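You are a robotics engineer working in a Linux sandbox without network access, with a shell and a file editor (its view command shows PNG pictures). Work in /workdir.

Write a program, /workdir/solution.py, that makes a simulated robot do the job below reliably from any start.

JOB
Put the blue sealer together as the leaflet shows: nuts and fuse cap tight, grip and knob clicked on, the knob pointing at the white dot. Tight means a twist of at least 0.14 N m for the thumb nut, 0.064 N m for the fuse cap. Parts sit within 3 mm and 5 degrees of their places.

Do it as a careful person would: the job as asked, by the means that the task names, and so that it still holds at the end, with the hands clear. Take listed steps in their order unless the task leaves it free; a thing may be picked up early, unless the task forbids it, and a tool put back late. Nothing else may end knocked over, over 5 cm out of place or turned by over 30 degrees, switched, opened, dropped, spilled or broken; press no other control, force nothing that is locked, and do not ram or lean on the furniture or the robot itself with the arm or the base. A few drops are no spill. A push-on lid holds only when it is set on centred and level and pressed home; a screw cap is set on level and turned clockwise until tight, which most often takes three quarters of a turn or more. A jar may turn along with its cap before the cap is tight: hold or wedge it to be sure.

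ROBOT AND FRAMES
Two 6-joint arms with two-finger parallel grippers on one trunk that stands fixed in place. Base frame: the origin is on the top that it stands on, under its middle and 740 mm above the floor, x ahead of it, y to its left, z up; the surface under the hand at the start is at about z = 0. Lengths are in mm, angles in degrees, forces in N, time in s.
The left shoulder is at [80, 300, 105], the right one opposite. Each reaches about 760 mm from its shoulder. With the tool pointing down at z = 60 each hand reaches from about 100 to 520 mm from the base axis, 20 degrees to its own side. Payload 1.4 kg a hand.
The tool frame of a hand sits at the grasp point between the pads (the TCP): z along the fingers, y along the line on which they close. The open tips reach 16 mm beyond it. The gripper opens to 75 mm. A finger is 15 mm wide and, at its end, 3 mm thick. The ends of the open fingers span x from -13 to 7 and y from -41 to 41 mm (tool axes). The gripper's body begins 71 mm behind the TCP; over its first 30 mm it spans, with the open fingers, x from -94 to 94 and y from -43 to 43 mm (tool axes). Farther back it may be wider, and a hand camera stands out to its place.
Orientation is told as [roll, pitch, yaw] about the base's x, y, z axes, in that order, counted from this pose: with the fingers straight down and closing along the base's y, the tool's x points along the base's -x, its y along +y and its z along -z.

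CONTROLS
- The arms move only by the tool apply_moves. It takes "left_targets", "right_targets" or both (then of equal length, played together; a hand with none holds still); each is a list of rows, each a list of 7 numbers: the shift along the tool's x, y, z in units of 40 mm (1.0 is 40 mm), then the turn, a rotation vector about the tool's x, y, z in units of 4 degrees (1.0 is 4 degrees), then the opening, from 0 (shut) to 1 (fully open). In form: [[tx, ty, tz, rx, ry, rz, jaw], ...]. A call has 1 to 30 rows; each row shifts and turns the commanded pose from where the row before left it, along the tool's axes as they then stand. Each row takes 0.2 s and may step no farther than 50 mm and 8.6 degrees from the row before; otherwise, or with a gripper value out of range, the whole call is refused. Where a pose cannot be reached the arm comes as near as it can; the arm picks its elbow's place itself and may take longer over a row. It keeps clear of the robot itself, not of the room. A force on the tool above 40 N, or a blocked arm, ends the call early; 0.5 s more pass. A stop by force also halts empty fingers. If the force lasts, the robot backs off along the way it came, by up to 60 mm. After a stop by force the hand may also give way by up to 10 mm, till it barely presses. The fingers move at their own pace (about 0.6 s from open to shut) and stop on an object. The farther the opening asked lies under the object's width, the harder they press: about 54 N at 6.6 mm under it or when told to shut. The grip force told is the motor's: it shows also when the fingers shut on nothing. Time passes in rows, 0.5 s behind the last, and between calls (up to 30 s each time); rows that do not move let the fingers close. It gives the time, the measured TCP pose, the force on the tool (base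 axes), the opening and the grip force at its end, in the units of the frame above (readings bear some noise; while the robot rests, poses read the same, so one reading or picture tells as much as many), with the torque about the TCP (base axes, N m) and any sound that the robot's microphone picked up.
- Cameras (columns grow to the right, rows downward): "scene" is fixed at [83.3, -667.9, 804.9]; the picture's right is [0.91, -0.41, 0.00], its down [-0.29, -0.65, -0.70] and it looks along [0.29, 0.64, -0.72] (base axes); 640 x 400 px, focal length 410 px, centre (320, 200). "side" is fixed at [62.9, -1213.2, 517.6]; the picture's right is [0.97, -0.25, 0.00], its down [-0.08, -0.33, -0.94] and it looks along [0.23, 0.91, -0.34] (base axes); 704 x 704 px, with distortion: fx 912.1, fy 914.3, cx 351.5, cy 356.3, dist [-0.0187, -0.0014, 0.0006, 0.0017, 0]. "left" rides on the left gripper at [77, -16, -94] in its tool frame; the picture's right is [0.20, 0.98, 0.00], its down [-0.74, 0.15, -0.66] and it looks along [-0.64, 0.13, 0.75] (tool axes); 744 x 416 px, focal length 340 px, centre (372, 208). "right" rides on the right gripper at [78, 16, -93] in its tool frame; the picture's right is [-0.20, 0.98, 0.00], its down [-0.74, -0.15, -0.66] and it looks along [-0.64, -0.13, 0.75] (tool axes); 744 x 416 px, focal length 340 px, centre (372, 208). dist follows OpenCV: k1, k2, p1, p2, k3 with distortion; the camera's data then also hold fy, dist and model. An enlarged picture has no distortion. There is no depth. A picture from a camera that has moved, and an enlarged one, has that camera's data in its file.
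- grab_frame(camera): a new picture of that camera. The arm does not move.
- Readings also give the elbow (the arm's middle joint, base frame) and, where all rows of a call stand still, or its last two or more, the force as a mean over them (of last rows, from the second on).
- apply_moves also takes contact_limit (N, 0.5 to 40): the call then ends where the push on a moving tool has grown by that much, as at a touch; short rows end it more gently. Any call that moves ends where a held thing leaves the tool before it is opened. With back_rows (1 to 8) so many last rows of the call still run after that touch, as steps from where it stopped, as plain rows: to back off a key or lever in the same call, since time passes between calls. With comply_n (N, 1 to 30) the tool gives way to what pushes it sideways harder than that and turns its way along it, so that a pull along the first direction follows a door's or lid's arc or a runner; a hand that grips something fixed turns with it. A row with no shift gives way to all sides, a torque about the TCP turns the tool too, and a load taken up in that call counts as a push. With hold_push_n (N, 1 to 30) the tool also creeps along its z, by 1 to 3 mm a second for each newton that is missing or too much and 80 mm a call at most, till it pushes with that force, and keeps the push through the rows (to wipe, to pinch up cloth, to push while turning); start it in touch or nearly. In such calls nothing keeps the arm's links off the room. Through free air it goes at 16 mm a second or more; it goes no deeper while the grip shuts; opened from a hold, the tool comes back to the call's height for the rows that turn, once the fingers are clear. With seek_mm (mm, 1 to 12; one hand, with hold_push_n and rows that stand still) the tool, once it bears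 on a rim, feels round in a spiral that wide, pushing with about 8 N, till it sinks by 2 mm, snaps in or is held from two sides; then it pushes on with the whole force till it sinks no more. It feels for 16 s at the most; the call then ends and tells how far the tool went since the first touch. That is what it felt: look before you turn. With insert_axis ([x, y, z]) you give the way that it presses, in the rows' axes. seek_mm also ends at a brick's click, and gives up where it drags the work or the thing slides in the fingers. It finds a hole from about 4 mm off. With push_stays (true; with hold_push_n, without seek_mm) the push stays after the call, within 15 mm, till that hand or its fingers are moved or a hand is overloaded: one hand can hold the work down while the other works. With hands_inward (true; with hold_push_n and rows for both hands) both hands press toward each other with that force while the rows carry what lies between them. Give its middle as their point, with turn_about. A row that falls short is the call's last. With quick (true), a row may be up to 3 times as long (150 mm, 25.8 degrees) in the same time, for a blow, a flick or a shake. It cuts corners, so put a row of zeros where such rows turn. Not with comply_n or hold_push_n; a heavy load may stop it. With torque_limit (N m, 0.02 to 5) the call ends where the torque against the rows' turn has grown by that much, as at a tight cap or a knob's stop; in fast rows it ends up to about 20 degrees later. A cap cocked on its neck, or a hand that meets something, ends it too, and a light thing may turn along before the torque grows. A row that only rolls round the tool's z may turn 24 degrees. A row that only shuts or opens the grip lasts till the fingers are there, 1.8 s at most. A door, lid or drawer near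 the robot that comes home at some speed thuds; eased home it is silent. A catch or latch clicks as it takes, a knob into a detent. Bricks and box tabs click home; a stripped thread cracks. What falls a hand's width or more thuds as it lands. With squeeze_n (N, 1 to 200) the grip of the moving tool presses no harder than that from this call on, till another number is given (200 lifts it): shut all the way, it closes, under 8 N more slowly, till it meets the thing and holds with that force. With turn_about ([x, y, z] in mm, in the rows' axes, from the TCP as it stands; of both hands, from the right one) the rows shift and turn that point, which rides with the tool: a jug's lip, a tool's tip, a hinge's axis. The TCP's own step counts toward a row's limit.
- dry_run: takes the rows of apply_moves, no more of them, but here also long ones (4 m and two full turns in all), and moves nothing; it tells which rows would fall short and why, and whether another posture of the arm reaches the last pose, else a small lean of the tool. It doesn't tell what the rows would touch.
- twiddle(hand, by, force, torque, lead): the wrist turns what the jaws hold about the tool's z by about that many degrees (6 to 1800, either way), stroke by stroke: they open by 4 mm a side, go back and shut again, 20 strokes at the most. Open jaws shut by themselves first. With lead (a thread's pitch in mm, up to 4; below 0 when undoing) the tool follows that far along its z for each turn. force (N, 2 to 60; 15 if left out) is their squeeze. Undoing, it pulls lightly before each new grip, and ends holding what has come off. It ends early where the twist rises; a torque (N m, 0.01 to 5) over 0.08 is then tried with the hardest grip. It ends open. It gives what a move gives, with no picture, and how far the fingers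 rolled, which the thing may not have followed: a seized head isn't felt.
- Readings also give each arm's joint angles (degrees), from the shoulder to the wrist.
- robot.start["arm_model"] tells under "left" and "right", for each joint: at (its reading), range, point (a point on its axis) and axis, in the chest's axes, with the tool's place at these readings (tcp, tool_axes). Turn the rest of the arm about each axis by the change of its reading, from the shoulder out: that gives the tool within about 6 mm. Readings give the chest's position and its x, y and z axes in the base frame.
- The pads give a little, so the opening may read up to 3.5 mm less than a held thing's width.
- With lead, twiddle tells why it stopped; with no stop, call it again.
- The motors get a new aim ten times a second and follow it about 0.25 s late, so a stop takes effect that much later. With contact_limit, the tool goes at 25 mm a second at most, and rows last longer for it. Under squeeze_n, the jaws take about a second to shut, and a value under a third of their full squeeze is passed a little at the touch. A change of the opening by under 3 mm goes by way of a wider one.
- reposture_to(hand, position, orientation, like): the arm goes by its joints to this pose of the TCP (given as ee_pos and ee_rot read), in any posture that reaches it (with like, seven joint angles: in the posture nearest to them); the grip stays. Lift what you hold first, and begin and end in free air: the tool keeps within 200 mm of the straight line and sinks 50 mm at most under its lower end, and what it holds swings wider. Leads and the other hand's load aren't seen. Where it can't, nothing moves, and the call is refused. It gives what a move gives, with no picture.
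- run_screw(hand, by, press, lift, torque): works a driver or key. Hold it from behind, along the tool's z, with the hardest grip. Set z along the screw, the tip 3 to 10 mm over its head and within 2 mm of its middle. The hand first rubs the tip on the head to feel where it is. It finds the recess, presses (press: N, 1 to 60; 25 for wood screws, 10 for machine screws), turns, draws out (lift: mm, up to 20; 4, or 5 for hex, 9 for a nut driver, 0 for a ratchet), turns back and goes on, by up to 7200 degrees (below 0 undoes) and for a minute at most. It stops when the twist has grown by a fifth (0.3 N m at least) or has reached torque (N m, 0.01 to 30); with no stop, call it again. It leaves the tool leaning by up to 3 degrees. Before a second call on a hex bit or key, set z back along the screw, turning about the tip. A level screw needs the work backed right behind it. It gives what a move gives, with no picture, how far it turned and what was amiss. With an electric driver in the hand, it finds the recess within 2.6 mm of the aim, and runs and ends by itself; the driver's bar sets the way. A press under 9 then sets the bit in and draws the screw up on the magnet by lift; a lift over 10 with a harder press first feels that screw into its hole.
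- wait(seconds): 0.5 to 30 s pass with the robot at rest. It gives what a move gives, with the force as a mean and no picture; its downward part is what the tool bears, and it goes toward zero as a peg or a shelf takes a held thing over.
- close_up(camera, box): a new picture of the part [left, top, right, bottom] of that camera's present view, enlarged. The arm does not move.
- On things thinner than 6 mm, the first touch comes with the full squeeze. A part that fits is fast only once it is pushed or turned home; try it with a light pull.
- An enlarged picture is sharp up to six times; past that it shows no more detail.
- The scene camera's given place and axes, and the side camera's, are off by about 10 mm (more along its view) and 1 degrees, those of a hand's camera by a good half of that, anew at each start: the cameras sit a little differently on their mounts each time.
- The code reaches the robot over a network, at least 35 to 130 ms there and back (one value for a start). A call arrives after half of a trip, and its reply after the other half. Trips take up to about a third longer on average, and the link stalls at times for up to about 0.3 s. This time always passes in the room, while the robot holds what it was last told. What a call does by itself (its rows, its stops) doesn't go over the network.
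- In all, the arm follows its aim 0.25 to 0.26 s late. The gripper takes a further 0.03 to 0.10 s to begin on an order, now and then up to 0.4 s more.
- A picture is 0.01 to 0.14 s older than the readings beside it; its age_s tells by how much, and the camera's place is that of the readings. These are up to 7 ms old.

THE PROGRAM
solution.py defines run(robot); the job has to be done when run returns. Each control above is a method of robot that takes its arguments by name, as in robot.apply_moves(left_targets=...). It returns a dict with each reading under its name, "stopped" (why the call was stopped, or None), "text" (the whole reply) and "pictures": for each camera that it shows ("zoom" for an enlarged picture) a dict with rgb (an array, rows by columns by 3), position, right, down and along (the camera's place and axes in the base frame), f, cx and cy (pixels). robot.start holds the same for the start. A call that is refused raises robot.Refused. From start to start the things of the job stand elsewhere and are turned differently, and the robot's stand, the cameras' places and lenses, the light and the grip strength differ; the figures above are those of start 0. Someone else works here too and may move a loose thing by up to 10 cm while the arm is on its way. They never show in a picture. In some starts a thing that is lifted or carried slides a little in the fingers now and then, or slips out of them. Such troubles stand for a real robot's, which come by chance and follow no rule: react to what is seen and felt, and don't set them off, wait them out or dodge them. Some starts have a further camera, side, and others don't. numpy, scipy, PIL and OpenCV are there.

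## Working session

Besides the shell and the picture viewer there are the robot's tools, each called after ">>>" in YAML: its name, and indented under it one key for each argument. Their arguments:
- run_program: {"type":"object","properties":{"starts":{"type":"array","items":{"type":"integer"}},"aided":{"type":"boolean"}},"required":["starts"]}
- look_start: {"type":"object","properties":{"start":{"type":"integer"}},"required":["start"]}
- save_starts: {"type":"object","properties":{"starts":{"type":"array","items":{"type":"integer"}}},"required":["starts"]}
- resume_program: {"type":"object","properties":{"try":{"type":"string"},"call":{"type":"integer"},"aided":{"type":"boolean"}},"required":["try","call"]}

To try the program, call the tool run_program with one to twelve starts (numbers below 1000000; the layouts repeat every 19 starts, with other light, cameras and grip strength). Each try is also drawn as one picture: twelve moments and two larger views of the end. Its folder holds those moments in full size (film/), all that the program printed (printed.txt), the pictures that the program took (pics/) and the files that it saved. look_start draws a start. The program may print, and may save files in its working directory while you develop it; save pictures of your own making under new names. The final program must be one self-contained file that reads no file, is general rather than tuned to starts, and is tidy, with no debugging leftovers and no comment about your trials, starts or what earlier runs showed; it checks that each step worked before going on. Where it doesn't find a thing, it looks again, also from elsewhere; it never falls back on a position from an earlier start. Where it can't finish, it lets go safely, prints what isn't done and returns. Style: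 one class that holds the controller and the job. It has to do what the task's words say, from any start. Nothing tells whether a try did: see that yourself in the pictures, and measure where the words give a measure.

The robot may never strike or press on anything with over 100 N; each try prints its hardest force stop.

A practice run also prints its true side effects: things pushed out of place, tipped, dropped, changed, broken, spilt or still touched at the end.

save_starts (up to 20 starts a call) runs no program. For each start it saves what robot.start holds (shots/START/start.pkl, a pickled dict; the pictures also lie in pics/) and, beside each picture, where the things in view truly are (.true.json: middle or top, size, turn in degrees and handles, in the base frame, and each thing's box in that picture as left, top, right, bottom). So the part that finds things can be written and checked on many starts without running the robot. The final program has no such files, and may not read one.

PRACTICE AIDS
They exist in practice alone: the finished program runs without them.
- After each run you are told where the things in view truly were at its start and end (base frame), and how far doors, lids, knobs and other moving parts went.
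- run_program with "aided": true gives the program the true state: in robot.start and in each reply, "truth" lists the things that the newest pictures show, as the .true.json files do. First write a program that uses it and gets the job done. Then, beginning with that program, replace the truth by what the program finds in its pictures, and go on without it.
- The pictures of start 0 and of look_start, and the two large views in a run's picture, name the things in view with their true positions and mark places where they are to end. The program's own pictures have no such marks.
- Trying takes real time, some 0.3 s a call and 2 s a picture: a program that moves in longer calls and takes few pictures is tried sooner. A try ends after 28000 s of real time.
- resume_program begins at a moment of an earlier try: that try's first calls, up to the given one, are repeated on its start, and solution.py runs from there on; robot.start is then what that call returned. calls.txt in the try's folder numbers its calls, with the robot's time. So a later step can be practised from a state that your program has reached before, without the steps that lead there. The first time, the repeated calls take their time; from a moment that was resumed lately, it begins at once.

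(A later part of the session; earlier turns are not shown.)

```bash
cd /workdir; cat src/g_handle.py
```

```text
    # -------- handling

    def surroundings(self, kind, pose, margin):
        return apply(pose, grid(*np.transpose([kind.low - margin, kind.high + margin])))

    def open_for(self, hand, posture, openings, enough, without=()):
        """Chooses the widest of some openings that leaves the hand room enough in a posture, or nearly as much as any."""
        openings = np.minimum(openings, FULL_OPENING)
        room = self.clearance(hand, [posture] * len(openings), openings, (), without).clip(None, enough)
        self.jaw[hand] = openings[(room + 0.15 * openings).argmax()]

    def approach(self, hand, part, pose, grasp):
        """Brings the open hand in front of a part, or above it where there is no room in front."""
        tools = shift(z=np.array([0, 10, 22])) @ pose @ part.kind.grasps[grasp] @ shift(z=np.array([-45, -30, -15]))
        postures = np.array([self.posture(hand, tool) for tool in tools])
        posture = postures[self.clearance(hand, postures, part.kind.widths[grasp] + 8, (), [part]).clip(None, 3).argmax()]
        self.open_for(hand, posture, part.kind.widths[grasp] + np.arange(40, 7, -8), 8)
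        self.go(hand, posture)

    def enclose(self, hand, part, pose, grasp):
        """Brings the open fingers round a part. Where friction leaves them short of it, they are sent on farther."""
        kind, tool = part.kind, pose @ part.kind.grasps[grasp]
        self.open_for(hand, self.posture(hand, tool), kind.widths[grasp] + np.arange(14, 5, -2), 3, [part])
        tips, back = apply(kind.grasps[grasp], TIP * UP)[0], -kind.grasps[grasp][:3, Z]
        deep = np.clip((np.where(back > 0, kind.high - tips, tips - kind.low) / abs(back).clip(1e-3)).min() + 4, 7, 22)
        self.glide(hand, tool @ shift(z=-deep - 10), pace=8)
        self.arrive(hand, tool @ shift(z=-deep), 1.3)
        beyond = 0.0
        for _ in range(3):
            self.glide(hand, tool @ shift(z=beyond), pace=2.5)
            short = step_between(self.tool(hand), tool)[Z]
            if short < 1.1 or not self.free(hand):
                break
            beyond += min(short, 2.5)

    def feel_table(self, hand):
        """The table's height beside a part that the fingers are round, as their tips feel it, if they can get there."""
        tool, tips = self.tool(hand), grid((-4.7, 3.8), (self.jaw[hand] / 2 + 1) * np.array([-1, 1]), [TIP])
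        height = apply(tool, tips)[:, Z].min()
        if height > 13 or self.clearance(hand, self.posture(hand, shift(z=2 - height) @ tool), self.jaw[hand])[0] < 0.3:
            return None
        self.glide(hand, shift(z=-height - 7) @ tool, pace=2.5)
        return apply(self.tool(hand), tips)[:, Z].min()

    def clasp(self, hand, part, pose, grasp):
        """Shuts the fingers on a part and checks that they have it."""
        kind, tool = part.kind, pose @ part.kind.grasps[grasp]
        if length(place_of(tool) - place_of(self.tool(hand))) > 8:
            self.refused[hand].append(self.posture(hand, tool))
            raise Setback(f"the fingers did not get round the {kind.name}")
        self.grip(hand, 0, squeeze_n=kind.squeeze)
        self.note("gripped", kind.name, self.opening(hand), step_between(tool, self.tool(hand)))
        if not max(kind.widths[grasp] - 3, 1) < self.opening(hand) < kind.widths[grasp] + 4:
            if not (kind.long and part.score > 0.6):
                self.mistakes.append((kind, apply(pose, kind.middle)[0]))
            if part.pose is not None:
                part.lose(fallen=not kind.long)
            raise Setback(f"the {kind.name} was not caught")
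        part.pose, part.grasp, part.in_hand = None, grasp, between_pads(inverse(self.tool(hand)) @ pose, kind.squared[grasp])
        self.load[hand] = part

    def take(self, hand, part, pose, grasp):
        """Takes hold of a part where it lies."""
        kind, part.pose = part.kind, pose
        self.park(OTHER[hand])
        self.approach(hand, part, pose, grasp)
        view = self.look(hand, self.surroundings(kind, pose, 14))
        if in_sight(*self.screened([view], [part]), apply(pose, kind.balls[:, :3])).any():
            pose, score = self.refind(view, part, [7, 18])
            self.note("before", kind.name, score, step_between(part.pose, pose), view.n, pose)
            if score < (0.12 if kind in (FUSE, ELEMENT) else 0.25) - 0.03 * self.setbacks:
                raise Setback(f"the {kind.name} is not where it was")
            part.pose = pose
        self.enclose(hand, part, pose, grasp)
        bottom = extent(kind.bodies, pose)[0][Z]
        table = self.feel_table(hand) if bottom < 4 else None
        self.note("table", table, bottom)
        if table is not None:
            sight, deeper = place_of(view.camera) - part.middle(), 0.7 * (kind is STRIP) * (1 + min(self.setbacks, 2))
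            pose = shift(*sight * (min(table, 3.3) - bottom) / sight[Z] - deeper * UP) @ pose
            self.enclose(hand, part, pose, grasp)
        self.clasp(hand, part, pose, grasp)

    def lift(self, hand):
        """Lifts the load, unless it turns out to be something that is fast."""
        part, start = self.load[hand], self.tool(hand)
        self.glide(hand, shift(z=16) @ start)
        self.note("lifted", (self.tool(hand) - start)[Z, 3])
        if (self.tool(hand) - start)[Z, 3] < 6:
            self.glide(hand, start)
            self.let_go(hand)
            self.mistakes += [(part.kind, part.middle())] * 2
            part.lose()
            raise Setback(f"what was taken for the {part.kind.name} is fast")
        self.glide(hand, shift(z=26) @ self.tool(hand), pace=10)

    def hand_over(self, hand, passing):
        """Passes a hand's load to the other hand."""
        taker, part = OTHER[hand], self.load[hand]
        self.go(hand, passing.posture)
        self.approach(taker, part, self.tool(hand) @ part.in_hand @ passing.turned, passing.second)
        tool = self.tool(hand)
        points = np.vstack([self.surroundings(part.kind, tool @ part.in_hand, 12), apply(tool, grid((-30, 10), (-30, 30), [-20]))])
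        mine, theirs = ([self.look(who), self.look(who, points)] for who in (hand, taker))
        bodies = hand_bodies(self.opening(hand)) + placed(part.kind.bodies, part.in_hand, True)
        bare = [altered(view, blockers=view.blockers[:2]) for view in theirs]
        seen = search(bare[:1], bodies, tool, grid(*[spaced(12, 1.5)] * 3, [0], [0], [0]), 2.5)[0]
        seen = fit(bare, bodies, tool, (6, 6, 6, 1, 1, 1), 8, seen)[0]
        self.note("passing", part.kind.name, 0, step_between(tool, seen), [v.n for v in mine + theirs], tool, seen, part.in_hand, self.opening(hand))
        for view in theirs:
            view.camera = tool @ inverse(seen) @ view.camera
        self.sight_load(hand, mine + theirs)
        pose = seen @ part.in_hand @ passing.turned
        self.enclose(taker, part, pose, passing.second)
        self.clasp(taker, part, pose, passing.second)
        self.load[hand] = None
        self.back_off(hand)
        self.park(hand)

    def sight_base(self, hand, points):
        """A whole picture, one enlarged round some points, and the base's pose as they show it."""
        views = [self.look(hand), self.look(hand, points)]
        loads = [(part.kind.bodies, self.tool(holder) @ part.in_hand, 2.0) for holder, part in self.load.items() if part is not None]
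        seen = [altered(view, blockers=view.blockers + loads) for view in self.screened(views, (), BASE)]
        guess, slack = levelled(self.base, BASE_HEIGHT), (12, 12, 5, 0.8, 0.8, 3)

        def fitted(some, start, *steps, yaw):
            start = search(some, self.sealer, start, steps_round(start, seen[0], *steps, yaw=yaw), 1.5)[0]
            return fit(seen, self.sealer, guess, slack, 5, fit(seen[:1], self.sealer, guess, slack, 6, start)[0])

        pose, score = fitted(seen[:1], self.base, spaced(12, 1), spaced(4, 4), yaw=spaced(3, 1.5))
        while score < 0.8:
            better = fitted(seen, pose, spaced(8, 1), spaced(12, 4), yaw=spaced(3, 1))
            if better[1] < score + 0.05:
                break
            pose, score = better
        self.note("base", score, step_between(guess, pose), views[0].n, pose)
        self.base_lost = score < 0.4
        if self.base_lost:
            raise Setback("the base was not made out")
        return views, pose

    def observe(self, hand, points, watched=True):
        """Pictures of work on the base from the working hand and from the other, brought into line by the base."""
        views, self.base = self.sight_base(hand, points)
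        if watched:
            more, base = self.sight_base(OTHER[hand], points)
            for view in more:
                view.camera = self.base @ inverse(base) @ view.camera
            views += more
        for view in views:
            view.blockers = view.blockers + [(self.sealer, self.base, -0.5)]
        return views

    def watch(self, hand, kind, pose, crossing=(), unlike=()):
        """Sends a hand to where its camera sees a part and the base, from above or `crossing` some directions."""
        part = apply(pose, grid(np.linspace(kind.low[X], kind.high[X], 5), [0], np.linspace(kind.low[Z] + 2, kind.high[Z], 3)))
        points, self.jaw[hand] = np.vstack([part, apply(self.base, BASE_TOP)]), FULL_OPENING
        for share in (0.25, 0.8):
            worth = np.repeat([0.7, share], [len(part), len(BASE_TOP)])
            joints, quality = self.vantage(hand, points, (200, 400) if len(crossing) else (170, 260), worth, unlike, crossing)
            if np.count_nonzero(quality[len(part):]) > 4:
                break
        self.go(hand, joints)

    def watch_load(self, hand, unlike=()):
        """Sends the other hand to where it sees a hand's load from aside."""
        part, tool = self.load[hand], self.tool(hand)
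        self.watch(OTHER[hand], part.kind, tool @ part.in_hand, tool[:3, (X, Z)].T, unlike)

    def gather(self, kind, pose):
        """Sends both hands to look at a place on the base, and tells the one that looks from above."""
        hand = self.nearest(place_of(pose))
        self.park(OTHER[hand])
        self.watch(hand, kind, pose)
        self.watch(OTHER[hand], kind, pose, [unit(place_of(self.tool(hand) @ self.mount[hand]) - place_of(pose))])
        return hand

    def sight_load(self, hand, views):
        """Brings up to date how a part sits in the hand, if the pictures leave no doubt. Tells how well they show it."""
        part, tool = self.load[hand], self.tool(hand)
        kind, guess = part.kind, tool @ between_pads(part.in_hand, part.kind.squared[part.grasp])
        pose, trust = sight_held([coarsened(view, guess) for view in views], kind, tool, guess)
        self.note("load", kind.name, trust, step_between(tool @ PINCH, pose @ inverse(guess) @ tool @ PINCH), [v.n for v in views], pose, self.base, [agreement(coarsened(v, guess), kind.bodies, pose, 1.2) for v in views[1::2]])
        if not kind.long:
            trust -= np.interp(length(apply(pose, kind.middle) - apply(guess, kind.middle))[0], [3, 10], [0, 0.15])
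        if trust > TRUSTED:
            part.in_hand = inverse(tool) @ pose
        return trust

    def tool_for(self, hand, goal, lift):
        """The tool's pose that holds its load `lift` short of a goal on the base."""
        part = self.load[hand]
        return self.base @ shift(*lift * part.kind.way) @ goal @ inverse(part.in_hand)

    def misses(self, kind, pose, goal):
        """How far a part's ends are from their places at most: along the way that it comes, and across it."""
        gaps = apply(inverse(self.base) @ pose, kind.ends) - apply(goal, kind.ends)
        askew = 0.6 * abs(yaw_of(inverse(self.base @ goal) @ pose)) if kind is KNOB else 0
        return (gaps @ kind.way).max(), max(length(np.cross(gaps, kind.way)).max(), askew)

    def at_place(self, kind, middle, goal):
        """Whether a part with its middle there is in its place, or partly so."""
        gap = apply(inverse(self.base), middle)[0] - apply(goal, kind.middle)[0]
        return gap @ kind.way < kind.entry + 2 and length(np.cross(gap, kind.way)) < 7

    def held_misses(self, hand, goal):
        part = self.load[hand]
        return self.misses(part.kind, self.tool(hand) @ part.in_hand, goal)

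    def measure(self, hand, goal):
        """Looks at the base and at the load, unless that is deep in its place, and tells how it misses its goal."""
        part = self.load[hand]
        kind, sunk = part.kind, part.kind.entry - self.held_misses(hand, goal)[0]
        points = np.vstack([self.surroundings(kind, pose, 8) for pose in (self.base @ goal, self.tool(hand) @ part.in_hand)])
        if kind in (FUSE, CAP, PIN, GRIP) and sunk > 6 - 2 * (kind is GRIP):
            self.observe(hand, points, False)
        else:
            tried = []
            while self.sight_load(hand, self.observe(hand, points)) < TRUSTED - 0.04 * self.setbacks and sunk < 1:
                tried.append(self.joints(OTHER[hand]))
                if len(tried) > 2:
                    part.fallen = True
                    raise Setback(f"the {kind.name} does not sit in the fingers as it should")
                self.watch_load(hand, tried)
        self.note("misses", *self.held_misses(hand, goal), step_between(self.base @ goal, self.tool(hand) @ part.in_hand))
        return self.held_misses(hand, goal)

    def inspect(self, hand, part, goal, watched=True):
        """Looks where a part is that should be at its goal, and tells how far short of it.
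        The cap is hardly darker than the base, so any edge counts for it."""
        kind, place = part.kind, self.base @ goal
        model = altered(kind, bodies=[altered(body, tint="any") for body in kind.bodies]) if kind is CAP else kind
        self.grip(hand, FULL_OPENING)
        views = self.observe(hand, self.surroundings(kind, place, 14), watched)
        place, loose = self.base @ goal, watched and kind not in (FUSE, PIN)
        lift, x, y, yaw = grid(np.arange(-2, kind.entry + 2), spaced(4 * loose * (not kind.long), 1), spaced(4 * loose, 1),
                               spaced(600 / kind.high[X] * kind.long * loose, 70 / kind.high[X])).T
        trials = [self.base @ shift(*np.outer(lift, kind.way).T) @ goal @ shift(x, y) @ turn(Z, yaw) @ inverse(place),
                  place @ shift(spaced(12 * kind.long * loose, 0.7)) @ inverse(place)]
        slack = (3, 3, 4, 2 - 1.5 * kind.long, 2, 4) if loose else (*0.3 + 4 * abs(kind.way @ goal[:3, :3]), 0.3, 0.3, 0.3)
        pose, score = sight_moved(views, model, place, trials, slack)
        farther = slid(views, kind, pose)
        part.pose = pose if farther is None else farther
        self.note("inspect", kind.name, score, step_between(place, part.pose), [v.n for v in views], part.pose, self.base, [agreement(coarsened(v, place), kind.bodies, part.pose, 1.2) for v in views[1::2]])
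        if score < 0.35:
            part.lose()
            return np.inf
        return self.misses(kind, part.pose, goal)[0]

    def back_off(self, hand):
        """Opens the fingers a little and draws them back."""
        self.grip(hand, self.opening(hand) + 9)
        self.glide(hand, self.tool(hand) @ shift(z=-14), pace=3)
        self.glide(hand, self.tool(hand) @ shift(z=-28), pace=10)

    def let_go(self, hand):
        part, self.load[hand] = self.load[hand], None
        part.pose, part.in_hand = self.tool(hand) @ part.in_hand, None
        self.back_off(hand)

    def set_down(self, hand, pose):
        """Lets the load go on the table."""
        part = self.load[hand]
        tool = pose @ inverse(part.in_hand)
        self.go(hand, self.posture(hand, shift(z=28) @ tool))
        self.glide(hand, shift(z=-3) @ tool)
        self.let_go(hand)
        part.pose, part.fallen = pose, part.fallen or pose[Z, :3] @ part.kind.rests[0][Z, :3] < 0.99

    def put_away(self, hand):
        """Sets the load down wherever that is easy, upright if it can be."""
        part = self.load[hand]
        self.park(OTHER[hand])
        kind, hanging = part.kind, DOWN @ part.in_hand
        hanging = shift(z=max(-extent(kind.bodies, hanging)[0][Z], TIP + 2)) @ hanging
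        for rest in kind.rests[:1] + [released for released, *_ in kind.stopovers[1:]] + kind.rests[1:] + [hanging]:
            poses = (self.free_spots(part, rest) @ rest)[:, None] @ kind.turns
            far = length(place_of(poses) - place_of(self.tool(hand))) / 300
            costs = self.rate(hand, poses @ inverse(part.in_hand), far, self.opening(hand) + 9, np.outer([1.5, 28], UP), part)
            if np.isfinite(costs).any():
                return self.set_down(hand, poses[np.unravel_index(costs.argmin(), costs.shape)])
        raise Setback(f"there is no place for the {kind.name}")

    def rub(self, part, spots, moves):
        """Brings the shut fingertips down to the handiest of some spots on or beside a part, and through moves from there."""
        yaw, tilt, lean = grid(np.arange(0, 360, 30), spaced(50, 10), spaced(45, 15)).T
        tools = shift(*spots.T)[:, None] @ turn(Z, yaw) @ turn(Y, tilt) @ turn(X, lean) @ DOWN @ shift(z=-TIP)
        on_top = moves[0][Z] < -5
        lifts = np.array([0 * UP, moves[-1] * (1, 1, 0) * on_top, 22 * UP]) + 3 * UP
        costs = {hand: self.rate(hand, tools, np.arange(len(spots))[:, None] / 2, 0, lifts, part if on_top else None) for hand in SIDES}
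        hand = min(SIDES, key=lambda hand: costs[hand].min())
        if not np.isfinite(costs[hand]).any():
            raise Setback(f"the {part.kind.name} can't be reached")
        tool = tools[np.unravel_index(costs[hand].argmin(), costs[hand].shape)]
        self.park(OTHER[hand])
        self.jaw[hand] = FULL_OPENING / 2
        self.go(hand, self.posture(hand, shift(z=25) @ tool @ shift(z=-20)))
        before, on_base, points = part.pose, inverse(self.base) @ part.pose, self.surroundings(part.kind, part.pose, 14)
        if part.middle()[Z] > BASE_HEIGHT:
            self.observe(hand, points, False)
            part.pose = self.base @ on_base
        else:
            part.pose = self.refind(self.look(hand, points), part, [7, 18])[0]
        tool = part.pose @ inverse(before) @ tool
        self.note("rub", part.kind.name, hand, costs[hand].min(), -tool[2, 2], step_between(before, part.pose))
        self.jaw[hand] = 0
        self.glide(hand, shift(z=22) @ tool, pace=8)
        self.arrive(hand, shift(z=15) @ tool, 1.3)
        self.glide(hand, *shift(*np.transpose(moves)) @ tool, pace=2.5)
        self.note("rubbed", step_between(tool, self.tool(hand)), np.array(self.reply[hand + "_wrist_force"]))
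        self.glide(hand, self.tool(hand) if on_top else tool)
        self.glide(hand, shift(z=30) @ self.tool(hand), pace=6)

    def drag(self, part):
        """Slides a part that is hard to take toward where there is more room and the reach is shorter."""
        kind, (far, angle) = part.kind, grid([55, 95], np.arange(16) * np.pi / 8).T
        moves = np.c_[far * np.cos(angle), far * np.sin(angle), 0 * far]
        points = apply(part.pose, kind.balls[:, :3]) + np.multiply.outer([0.2, 0.45, 0.7, 1], moves)[:, :, None]
        room = self.gaps(points, 0, [part], floor=False).min(2).clip(None, 50).sum(0)
        reach = np.min([abs(length(part.middle() + moves - place_of(root)) - 300).clip(130) for root in self.roots.values()], 0)
        behind = (150 - (part.middle() + moves)[:, X]).clip(0)
        move = moves[(room - (reach + behind) / 2 - far / 8 + self.random.random(len(far)) * 8 * self.setbacks).argmax()]
        body = kind.bodies[0]
        spots = apply(part.pose, body.middle + np.outer([0, -0.3, 0.3, -0.6, 0.6][:1 + 4 * kind.long], body.half * AHEAD))
        spots[:, Z] = extent(kind.bodies if kind is PIN else [body], part.pose)[1][Z]
        self.note("drag", kind.name, part.middle(), move)
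        self.rub(part, spots, np.array([0 * move, move]) - 10 * UP)
        part.pose = shift(*move) @ part.pose
        part.lose(fallen=not kind.long)

    def fetch(self, kind, goal, part=None):
        """Gets a part into a hand in a grasp that suits its goal. Tells the hand and how the part is to be turned there."""
        for attempt in range(7):
            parts = self.locate(kind) if part is None or part.pose is None else [part]
            parts = [part for part in parts if part.middle()[Z] > BASE_HEIGHT / 2] or parts
            plan = self.plan(parts, goal)
            part = parts[0] if plan is None else plan.part
            there = part.clicked or self.at_place(kind, part.middle(), goal)
            if not there:
                if not self.examine(part, self.nearest(part.middle()) if plan is None else plan.hand):
                    continue
                plan = self.plan([part], goal)
            draggable = kind.long and extent(kind.bodies, part.pose)[0][Z] < 4 and attempt < 2
            if plan is None or draggable and plan.cost > (12, 7.5, np.inf)[self.setbacks % 3]:
                self.drag(part)
                continue
            self.note("plan", kind.name, plan.hand, plan.cost, plan.final, plan.passing is not None, -(plan.start @ kind.grasps[plan.grasp])[2, 2], kind.rough[plan.grasp])
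            hand, end = plan.hand, inverse(self.base) @ plan.end
            self.take(hand, part, plan.start, plan.grasp)
            if not (there and plan.final):
                self.lift(hand)
            if plan.passing is not None:
                self.hand_over(hand, plan.passing)
                hand = OTHER[hand]
            if plan.final:
                return hand, end
            if plan.passing is None:
                self.set_down(hand, plan.end)
            else:
                self.put_away(hand)
        raise Setback(f"the {kind.name} could not be taken in a way that suits its place")
```

```bash
cd /workdir; cat src/c_models.py
```

```text
# ---------------------------------------------------------------- models

def hand_bodies(opening):
    """The fingers and the gripper's body in the tool's frame."""
    tip = [(3.8, 0, 16.3), (-4.7, 0, 16.3), (5.55, 2.75, 15), (-4.7, 2.75, 15)]
    knee = [(8.4, 0.1, -11.9), (5.9, 7.35, -11.9), (-27.3, 0.1, -11.9), (-27.3, 6.35, -11.9)]
    root = [(6.95, 3.25, -50.9), (6.95, 22.6, -50.9), (-62.7, 3.25, -50.9), (-62.7, 12, -50.9)]
    slide = [(x, y, z) for x, wide in ((9, 24), (-95, 12)) for y in (1.5, wide) for z in (-53, -72)]
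    bodies = [box((-95, 24), (-46, 46), (-90, -67))]
    for side in (1, -1):
        for corners, tint in ((tip + knee, "black"), (knee + root, "black"), (slide, None)):
            bodies.append(solid(np.add(corners, (0, opening / 2, 0)) * (1, side, 1), tint))
    return bodies


def base_bodies():
    """The sealer's base. Origin: on its top, midway between the terminals; x to the hinge, y to the back."""
    bodies = [box((-125, 165), (-40, 39.9), (-47.5, 0), "blue", 4.3), box((-85, 85.9), (-88, -30), (-47.5, 0), "blue", 4.3),
              box((-73, 73), (-9.6, 9.6), (0, 4)), rod((-58, -62, 0), 7.95, 0, 16, "unblue", 0.3),
              disc((-58, -62, 16), 3.75), rod((55, -62, 0), 2.95, 0, 11.5, "any", 1),
              disc((55, -82, 0), 2.5, "white"), disc((5, -72, 0.3), 4, "red")]
    for side in (-1, 1):
        cheek = [(145 + 12 * np.cos(a), y * side, 27.7 + 12 * np.sin(a)) for a in np.linspace(0, np.pi, 19) for y in (15, 23)]
        bodies += [rod((92 * side, 0, 0), 7.9, 0, 8, "white", 0.4), rod((92 * side, 0, 0), 2.4, 8, 24.4, "brass", 0.7),
                   rod((0, 25.5 * side, 0), 2.4, 0, 18.6, "any", 0.7),
                   rod((52 * side, 25.5, 0), 2.4, 0, 6.2, "any", 1), rod((52 * side, -25.5, 0), 2.4, 0, 6.2, "any", 1),
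                   box((145 + 12 * side, 145 + 15.5 * side), (-15, 15), (0, 27)),
                   solid(cheek + [(x, y * side, 0) for x in (133, 157) for y in (15, 23)], "any", creases=True),
                   disc((145, 15 * side, 27.7), 3.5, axis=Y), disc((145, 23 * side, 27.7), 3.5, axis=Y)]
    return bodies


BASE, BASE_HEIGHT = base_bodies(), 50
BASE_TOP = grid([-125, -60, 20, 90, 160], [-85, -40, 0, 40], [0])
LINK_BODIES = {1: [box((-38, 38), (-38, 38), (-20, 300))], 2: [box((-35, 280), (-38, 38), (-35, 98))],
               3: [box((-35, 105), (-38, 38), (-110, 0))], 6: [box((-98, 0), (-50, 50), (-205, -67)), box((0, 104), (-42, 42), (-135, -78))]}
STAND = [box((-55, 55), (-55, 55), (0, 900))] + [box((15, 108), (y - 48, y + 48), (0, 145)) for y in (-300, 300)]

LEAFLET = [box((0, 1), (-210, 210), (6, 307), "white"), box((2, 160), (-150, 150), (0, 305))]
LEANING = turn(Y, 30)
NEXT_PLACE = [box((0, 200), (-500, 0), (0, 320))]
BOARD = [box((-100, 100), (-55, 55), (0, 8), "tan", 0.7), rod((-60, -30, 0), 8.7, 8, 20, "any", 0.4, creases=True),
         box((39.5, 60), (-23, 8), (8, 20), "any", creases=True), box((46, 54), (-45.5, -34), (8, 13.4), "any")] + [
    box((x - 4.8, x + 4.8), (20.5, 50), (8, 19.1), "any", creases=True) for x in (-55.3, 55.3)]
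AHEAD, UP, TIP = np.array([1.0, 0, 0]), np.array([0, 0, 1.0]), 16.3
TRUSTED = 0.3
PINCH = shift(z=TIP - 4)
UPSIDE_DOWN, ON_SIDE, TOPPLED = turn(X, 180), turn(X, 90), turn(Y, 90)


def along(z, *xs):
    return [(x, 0, z) for x in sorted({*xs, *np.negative(xs)})]


def extent(bodies, pose=SAME):
    """The lowest and the highest corner of the box round a model."""
    corners = np.vstack([apply(pose, body.corners) + way * body.soft for body in bodies for way in (-1, 1)])
    return corners.min(0), corners.max(0)


def grounded(bodies, pose):
    """The pose, raised so that the model touches the table."""
    return shift(z=-extent(bodies, pose)[0][Z]) @ pose


def grasps_of(bodies, period, long, width, depth, pinches, lying=SAME):
    """The tool's poses for pinching a part across a `width` at one of the `pinches`, from above as it is `lying`, with
    the fingertips `depth` beyond. Also: those poses once the pads have squared the part up, and how awkward they are."""
    low, high = extent(bodies, lying)
    yaws = [0] if period < 360 and lying is SAME else [0, 180] if long or lying is TOPPLED else np.arange(0, 360, 15 if period else 360)
    at, yaw, skew, tilt, lean = grid(range(len(pinches)), yaws, spaced(15 * long, 15), np.arange(-50, 60 - 20 * long, 10), spaced(20, 10)).T
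    points = apply(lying, pinches)[at.astype(int)]
    tips, sideways = points[:, Z] - low[Z] - depth * np.cos(np.radians(tilt)), abs(np.sin(np.radians(lean)))
    lowest = (points[:, Z] - low[Z] - depth).clip(1.2, 3.3)
    rise = (np.maximum(lowest, 1.2 + (width / 2 + 5.5) * sideways) + 4.7 * abs(np.sin(np.radians(tilt))) - tips).clip(0)
    overlap = (high - low)[Z] - tips - rise - width / 2 * sideways
    keep = overlap > 1
    at = inverse(lying) @ shift(*(points + np.outer(rise, UP)).T)
    poses, squared = (at @ turn(Z, yaw + k * skew) @ turn(Y, tilt) @ turn(X, k * lean) @ DOWN @ shift(z=depth - TIP) for k in (1, 0))
    rough = (lean != 0) | (skew != 0) | (lying is not SAME and lying is not TOPPLED)
    awkward = abs(points[:, X]) * long / 60 + abs(lean) / 8 + abs(skew) / 10 + (4 - overlap).clip(0) + 6 * (depth < 0)
    return [x[keep] for x in (poses, squared, np.full(len(keep), width), rough, awkward)]


def kind_of(name, bodies, period, holds, entry, drop=0.0, rests=None, lean=0, way=UP, play=2.2, squeeze=200, twist=0.0, clicks=False, pushes=0):
    """A kind of part. It stands on its origin and looks the same after a turn by `period`. It is taken by one of
    its `holds` (see grasps_of), the first of which serves to fit it, and may lie as they or its `rests` say.
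    Let go on the table with a `lean`, it still falls into its first rest.
    It comes to its place against `way`, can first touch `entry` short of it, is let go `drop` short of it
    and is taken to be there when it is seen less than `play` from it and has clicked or had its `pushes`."""
    low, high = extent(bodies)
    radius, long = (high - low)[1:].max() / 2, bool(high[X] - low[X] > 50)
    inset = np.eye(3)[X if long else Z] * ((high - low) / 2 - radius).clip(0)
    grasps, squared, widths, rough, awkward = map(np.concatenate, zip(*(grasps_of(bodies, period, long, *hold) for hold in holds)))
    rests = [grounded(bodies, rest) for rest in rests or [SAME] + [hold[3] for hold in holds[1:]]]
    stopovers = [(rests[0], 0, 1.5), (rests[0], lean, 2.5)][:1 + bool(lean)]
    stopovers += [(rests[-1], 0, 40), (TOPPLED, 15, 80), (UPSIDE_DOWN, 0, 120)] * (not long)
    return SimpleNamespace(
        name=name, bodies=bodies, period=period, width=holds[0][0], entry=entry, drop=drop, rests=rests, way=way, play=play,
        squeeze=squeeze, twist=twist, clicks=clicks, pushes=pushes, long=long, low=low, high=high, middle=(low + high) / 2,
        ends=grid([low[X], high[X]] if long else [0], [0], [0]), turns=turn(Z, np.arange(0, 360, max(period, 15))),
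        balls=beads((low + high) / 2 - inset, (low + high) / 2 + inset, radius, int((high - low)[X if long else Z] / radius)),
        stopovers=[(grounded(bodies, turn(Y, tilt) @ rest), grounded(bodies, rest), cost) for rest, tilt, cost in stopovers],
        grasps=grasps, squared=squared, widths=widths, rough=rough, awkward=awkward)


def round_holds(width, z, depth):
    return [(width, depth, [(0, 0, z)], lying) for lying in (SAME, UPSIDE_DOWN, TOPPLED)]


def lever_bodies():
    lug = [(132 + 11 * np.cos(a), y, 11 - 11 * np.sin(a)) for a in np.linspace(0, np.pi, 19) for y in (-14, 14)]
    return [box((-143, 140.5), (-14, 14), (21, 36), "blue", 3), box((-78, 52), (-6, 6), (3.5, 21), "any", weight=0.5),
            box((-78, 52), (-6, 6), (0, 3.5), "red"), solid([*lug, *grid((121, 143), (-14, 14), [22])], "any", creases=True),
            rod((-121.5, 0, 0), 3.8, 36, 46, "unblue", 1, weight=4), *(disc((132, y, 11), 3.5, axis=Y, weight=3) for y in (-14, 14))]


STATIONS = (0, 15, 30, 45, 57)
BAR = kind_of("insulating bar", [box((-70, 70), (-7, 7), (0, 14), "red", 0.7)], 180, [(14, 4, along(10, *STATIONS))], 4)
ELEMENT = kind_of(
    "heating element", [box((-84, 84), (-2, 2), (6.6, 7.3), "any", weight=0.3)] + [
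        body for x in (-92, 92) for body in (rod((x, 0, 0), 7.9, 0, 8, "red", 0.4), disc((x, 0, 8), 3.2), disc((x, 0, 0), 3.2))], 180,
    [(4, 5, along(7, 0, 18, 36)), (15.8, 3, along(4, 92), UPSIDE_DOWN), (8, 4, along(4, 92), ON_SIDE)], 16.4, drop=7, play=4)
NUT = kind_of(
    "thumb nut", [lathe((0, 0, 0), [(10.4, 8.3), (11, 8.9), (11, 16.4), (10, 18)], "brass"), rod((0, 0, 0), 6.1, 0, 8.3, "brass"),
                  disc((0, 0, 18), 2.8), disc((0, 0, 18), 10, weight=0.5), disc((0, 0, 0), 2.8), disc((0, 0, 0), 6)], 0,
    round_holds(21.4, 13, 4), 9.6, drop=4.6, rests=[SAME, UPSIDE_DOWN, TOPPLED, turn(Y, 62.5)], lean=13, twist=0.14)
COVER = kind_of(
    "strip cover", [box((-68, 68), (-12.3, 12.3), (0, 17), "tan", 0.1, creases=True), box((-68, 68), (-20.5, 20.5), (0, 1), "tan")], 180,
    [(24.6, 5, along(10, *STATIONS)), (41, 5, along(1, *STATIONS), UPSIDE_DOWN), (17, 6, np.add(along(8.5, *STATIONS), (0, 9, 0)), ON_SIDE)],
    18.6, rests=[SAME, UPSIDE_DOWN, turn(X, 117)], play=1.8)
STRIP = kind_of(
    "clamp strip", [box((-65, 65), (-10, 10), (0, 8), "grey", 0.3, creases=True)] + [
        disc((x, 0, z), 2.9, weight=3) for x in (-52, 0, 52) for z in (0, 8)], 180,
    [(20, 3, along(6.5, *STATIONS)), (8, 5, along(4, *STATIONS), ON_SIDE)], 17.6, drop=13.6)
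FUSE = kind_of("fuse", [rod((0, 0, 0), 2.9, 0.1, 31.9, "grey"), *(disc((0, 0, z), 2.95, weight=2.5) for z in (0, 5.9, 26.1, 32))], 0,
               [(6, 4, [(0, 0, 24)]), (6, 3, [(0, 0, 26)], TOPPLED)], 16, play=5, squeeze=12)
FUSE.turns, FUSE.stopovers = np.vstack([FUSE.turns, shift(z=32) @ UPSIDE_DOWN @ FUSE.turns]), FUSE.stopovers[1:2]
KNOB = kind_of(
    "timer knob", [lathe((0, 0, 0), [(12.9, 2), (12.75, 16), (12.4, 16.5)], "grey", weight=0.4), disc((0, 0, 16.5), 12.6),
                   rod((0, 0, 0), 14.15, 0, 1.9, "any", weight=0.4), disc((0, 0, 0), 3),
                   box((-1.15, 1.15), (-12, -0.1), (16.5, 16.9), "red", weight=3)], 360,
    round_holds(26, 10.5, 4.5), 11.5, drop=2, lean=35, clicks=True, pushes=4)
CAP = kind_of("fuse cap", [lathe((0, 0, 0), [(9.6, 0.2), (9.7, 18.5), (9.1, 21.6)], "black"), disc((0, 0, 21.6), 9, weight=0.5),
                           disc((0, 0, 0.2), 4.2, weight=0.5)], 0, round_holds(19.4, 14, 5), 17, drop=2.5, lean=22, twist=0.064)
LEVER = kind_of("pressure arm", lever_bodies(), 360, [(28, 6, along(29, 0, 20, 40, 60)), (28, 6, along(26, 0, 20, 40, 60), UPSIDE_DOWN)] + [
    (36, 8, along(18, 0, 20, 40), turn(X, roll)) for roll in (90, -90)], 22, rests=[SAME, turn(Y, 2.2) @ UPSIDE_DOWN, ON_SIDE, turn(X, -90)])
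PIN = kind_of(
    "hinge pin", [lathe((0, 0, 0), [(8.4, -15), (8.9, -14.5), (8.9, -0.5), (8.4, 0)], "black", axis=X),
                  lathe((0, 0, 0), [(3, 0), (3, 47), (1.5, 49)], "any", axis=X, weight=0.7)], 360,
    [(17.8, 5, [(-8.5, 0, 0)]), (15, -3.6, [(-7.5, 0, 0)], turn(Z, 90)), (17.8, 5, [(-7.5, 0, 0)], turn(Y, -90))], 49, drop=1,
    rests=[turn(Y, 7), turn(Y, -90)], lean=-40, way=np.array([0, -1.0, 0]), play=4, pushes=1)
PIN.turns = turn(X, spaced(45, 15))
GRIP = kind_of("palm grip", [lathe((0, 0, 0), [(19.2, 13.4), (19.6, 15), (19.6, 20.7), (16.9, 23.5), (8, 25.2), (1, 26)], "black"),
                             rod((0, 0, 0), 15.4, 0, 13.4, "black"), disc((0, 0, 0), 4, weight=0.5)], 0,
               round_holds(39.2, 17, 8), 10, drop=2, rests=[SAME, UPSIDE_DOWN, TOPPLED, turn(Y, 74)], lean=28, clicks=True, pushes=4)
PEG, HINGE = shift(-121.5, 0, 36), shift(145, -23, 27.7) @ turn(Z, 90)

# The leaflet's steps: each part with its place on the base.
STEPS = [(BAR, SAME), (ELEMENT, shift(z=8)), (NUT, shift(92, 0, 16)), (NUT, shift(-92, 0, 16)), (COVER, SAME),
         (STRIP, shift(0, 25.5, 1)), (STRIP, shift(0, -25.5, 1)), (NUT, shift(0, 25.5, 9)), (NUT, shift(0, -25.5, 9)),
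         (FUSE, shift(-58, -62)), (KNOB, shift(55, -62)), (CAP, shift(-58, -62, 15.2)), (LEVER, shift(13, 0, 16.9)),
         (PIN, HINGE), (GRIP, shift(13, 0, 16.9) @ PEG)]


def pointed(view, pose):
    """The knob's pose, turned so that its pointer lies where a picture shows red."""
    poses = pose @ turn(Z, np.arange(0, 360, 4))
    colours = sample(view.rgb, project(view, apply(poses, grid([0], np.arange(-9, -3), [16.8]))))
    pose = poses[cv2.GaussianBlur((np.log(colours + 8) @ TINTS["red"]).mean(1), (1, 5), 0).argmax()]
    pointer, score = fit([view], KNOB.bodies[-1:], pose, (1.5, 1.5, 0.1, 0.1, 0.1, 12), 5)
    return pose @ turn(Z, yaw_of(inverse(pose) @ pointer) * (score > 0.4))


def jostled(views, kind, pose, blur, shifts, turns):
    """The best of the poses that come from shifting a part and turning it about its middle, and its score."""
    pivot = shift(*apply(pose, kind.middle)[0])
    motions = nudge(np.c_[np.repeat(shifts, len(turns), 0), np.tile(turns, (len(shifts), 1))])
    return search(views, kind.bodies, pose, step_between(pose, pivot @ motions @ inverse(pivot) @ pose), max(blur, 1))


def centred(kind, pose, middle):
    return shift(*middle - apply(pose, kind.middle)[0]) @ pose


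def triangulated(views, kind, pose, blur):
    """Where two pictures best show a part that is turned as a pose says, and how well. Their lines of sight to it
    may miss each other a little, so the views are also given, with the second moved to make them meet."""
    middle, eyes = apply(pose, kind.middle)[0], np.array([place_of(view.camera) for view in views])
    shared, rows, scores, shifts = unit(np.cross(*eyes - middle)), spaced(21, 1.5), [], []
    for view, eye, reach in zip(views, eyes, (21, 33)):
        moves = grid(rows, spaced(reach, 1.5)) @ [shared, np.cross(unit(eye - middle), shared)]
        table = scores_of([view], kind.bodies, pose, np.c_[moves @ pose[:3, :3], 0 * moves], blur).reshape(len(rows), -1)
        scores.append(table.max(1))
        shifts.append(moves.reshape(*table.shape, 3)[range(len(rows)), table.argmax(1)])
    totals = np.add.outer(*scores) - (np.subtract.outer(rows, rows) / 20) ** 2
    i, j = np.unravel_index(totals.argmax(), totals.shape)
    rays = middle + [shifts[0][i], shifts[1][j]] - eyes
    first, second = eyes + rays * np.linalg.lstsq(rays.T * [1, -1], eyes[1] - eyes[0], rcond=None)[0][:, None]
    return centred(kind, pose, first), totals.max(), [views[0], altered(views[1], camera=shift(*first - second) @ views[1].camera)]


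def identify(views, kind, guess):
    """How a part lies that may have come to rest in any way, from a picture from above and one from aside.
    Gives its pose and how well they show it."""
    middle, eye = apply(guess, kind.middle)[0], place_of(views[0].camera)
    pixel, found = views[0].focal / length(eye - middle), []

    def roughly(pose):
        if not kind.long:
            return triangulated(views, kind, pose, 0.9 * pixel)
        shifts = grid(spaced(14, 2), spaced(14, 2), spaced(20, 20)) @ np.array([(1, 0, 0), (0, 1, 0), unit(eye - middle)])
        pose = jostled(views[:1], kind, pose, 1.2 * pixel, shifts, np.outer(spaced(6, 1.5), UP))[0]
        sight, across = unit(eye - apply(pose, kind.middle)[0]), unit(np.cross(UP, pose[:3, X] + 1e-3))
        return *jostled(views, kind, pose, 1.5 * pixel, np.outer(spaced(40, 2), sight), np.outer(spaced(36, 2), across)), views

    for rest in kind.rests:
        yaws = yaw_of(guess) + np.array([0, 180]) if kind.long else np.arange(0, 360, 360 if abs(rest[Z, Z]) > 0.9 else 15)
        coarse = [roughly(centred(kind, turn(Z, yaw) @ turn(Y, tilt) @ rest, middle)) for yaw, tilt in grid(yaws, [0, 15] if kind is FUSE else [0])]
        for pose, _, pair in sorted(coarse, key=lambda result: -result[1])[:4]:
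            for size in (2, 1):
                pose = jostled(pair, kind, pose, 0.7 * size * pixel, grid(*[spaced(size, size)] * 3), np.zeros((1, 3)))[0]
                pose = fit(pair, kind.bodies, pose, (4, 4, 4, 8, 8, 8), max(4, size * pixel))[0]
            if kind is KNOB:
                pose = pointed(max(pair, key=lambda view: unit(place_of(inverse(pose) @ view.camera))[Z]), pose)
            fits = [fit([view], kind.bodies, pose, (1.5, 1.5, 1.5, 1, 1, 1), max(4, pixel))[0] for view in pair]
            found.append((fits[0], np.mean([likeness(view, kind.bodies, seen) for view, seen in zip(pair, fits)])))
    pose, score = max(found, key=lambda result: result[1])
    return settled(kind, pose, eye), score


def settled(kind, pose, eye):
    """The pose, moved along the line of sight and laid flat if that is nearly how it would rest on the table."""
    if not kind.long and abs(pose[Z, Z]) < 0.7:
        pose = pose @ turn(Z, np.degrees(np.arctan2(-pose[Z, Y], -pose[Z, X])))
    middle, rest = apply(pose, kind.middle)[0], max(kind.rests, key=lambda rest: rest[Z, :3] @ pose[Z, :3])
    flat = turn(Z, yaw_of(pose @ inverse(rest))) @ rest
    height = apply(flat, kind.middle)[0, Z]
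    if abs(middle[Z] - height) > 8 or length(step_between(flat, pose)[3 + kind.long:]) > (5 if kind.long else 10 if kind is FUSE else 25):
        return pose
    return centred(kind, flat, middle + (eye - middle) * (height - middle[Z]) / (eye - middle)[Z])


def sight_part(views, kind, guess, start, slack, axes, loyalty=0.0):
    """Fits a part to pairs of whole and enlarged pictures, near a guess and near another start. The second fit
    wins only if it is better by `loyalty` for each millimetre that it lies from the first."""
    fits = [fit(views if kind.long else views[1::2], kind.bodies, guess, slack, 4, pose, axes) for pose in (guess, start)]
    near, far = (np.mean([agreement(view, kind.bodies, pose, 1.2) for view in views[1::2]]) for pose, _ in fits)
    jump = length(apply(fits[0][0], kind.balls[:, :3]) - apply(fits[1][0], kind.balls[:, :3])).max()
    pose, score = fits[int(far > near + 0.01 + loyalty * min(jump, 6))]
    return pointed(views[1], pose) if kind is KNOB and pose[Z, Z] > 0.9 else pose, score


def sight_moved(views, kind, guess, trials, slack):
    """Fits a part that may have been moved from a guess by some trial motions, which are tried in turns."""
    pose, views = guess, [coarsened(view, guess) for view in views]
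    for motions in trials:
        pose = search(views[1::2], kind.bodies, pose, step_between(pose, motions @ pose), 1.8)[0]
    return sight_part(views, kind, guess, pose, slack, guess)


def slid(views, kind, pose):
    """A clamp strip also fits its picture fairly well one hole farther along. Gives the pose there, if its
    holes and ends show clearly better, else None."""
    if kind is not STRIP:
        return None
    views, steps = [coarsened(view, pose) for view in views], grid(spaced(8, 1), spaced(2, 1), [0], [0], [0], spaced(1, 1))
    found = [search(views, kind.bodies, pose @ shift(x), steps, 1.5, 40) for x in (0, -52, 52)]
    merits = [score + search(views, kind.bodies, there, np.zeros((1, 6)), 1.5, 25, AHEAD)[1]
              + search(views, kind.bodies[:1], there, np.zeros((1, 6)), 1.5, 8, AHEAD)[1] for there, score in found]
    return found[np.argmax(merits)][0] if max(merits) > merits[0] + 0.18 else None


def trust_in(views, kind, pose):
    """How well the pictures from the holding hand and from the other bear out a part's pose, also along its length."""
    own, other = (search([view], kind.bodies, pose, np.zeros((1, 6)), 1.2, 28)[1] for view in views[1::2])
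    ends = search(views[1::2], kind.bodies, pose, np.zeros((1, 6)), 1.5, 25, AHEAD)[1] if kind.long else 1
    return min(other, (own + other) / 2, ends + 0.12)


def sight_held(views, kind, tool, guess):
    """The pose of a part between the pads and the trust in it. It is sought near a guess, across the hand's own
    line of sight and then along it, and farther afield if that finds nothing to trust."""
    pinch, compact = tool @ PINCH, kind is PIN or not kind.long

    def moved(pose, some, steps, blur=1.5):
        pivot = pinch if kind.long else shift(*apply(pose, kind.middle)[0] - place_of(tool)) @ tool
        return search(some, kind.bodies, pose, step_between(pose, pivot @ nudge(steps) @ inverse(pivot) @ pose), blur)[0]

    def fitted(prior, start):
        slack, axes = ((3, 1.2, 2, 0.05, 4, 1.5), prior) if kind.long else ((3, 1, 2, 0.3, 3, 0.3), tool)
        pose = sight_part(views, kind, prior, start, slack, axes, 0.012 * compact)[0]
        return pose, trust_in(views, kind, pose)

    pose, eye = guess, place_of(inverse(tool) @ views[0].camera)
    sight = unit((apply(inverse(tool) @ guess, kind.middle)[0] * compact - eye) * (1, 0, 1))
    for some, deep, across in ((views[1:2], spaced(10, 5), spaced(9, 0.75)), (views[1::2], spaced(12, 0.75), spaced(1.5, 0.75))):
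        steps = grid(deep, spaced(0.7, 0.7), across, [0], spaced(15, 1.5), [0])
        steps[:, :3] = steps[:, :3] @ np.array([sight, (0, 1, 0), np.cross(sight, (0, 1, 0))])
        pose = moved(pose, some, steps)
    near = fitted(guess, pose)
    farther = slid(views, kind, near[0])
    if farther is not None:
        return fitted(farther, farther)
    if near[1] > TRUSTED + 0.15:
        return near
    if compact:
        steps = grid(spaced(14, 1), [0], spaced(14, 1), [0], spaced(12, 4), [0])
        starts = [moved(pinch @ turn(Y, tilt) @ inverse(pinch) @ guess, views[1::2], steps) for tilt in spaced(90, 30)]
    else:
        steps = np.outer(spaced(10.5, 0.75), np.eye(6)[X])
        starts = [search(views[1::2], kind.bodies, near[0] @ shift(x), steps, 1.5, 25, AHEAD)[0] for x in spaced(40, 20)]
    far = max((fitted(start, start) for start in starts), key=lambda result: result[1])
    return far if far[1] > max(near[1] + 0.2, 0.6 if compact else 0.4) else near


def between_pads(in_hand, grasp):
    """How a part can sit between flat pads: as a grasp says, but for a shift along them and a turn about their axis."""
    x, _, z, _, tilt, _ = step_between(PINCH, in_hand @ grasp @ PINCH)
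    return PINCH @ shift(x, 0, z) @ turn(Y, tilt) @ inverse(grasp @ PINCH)
```

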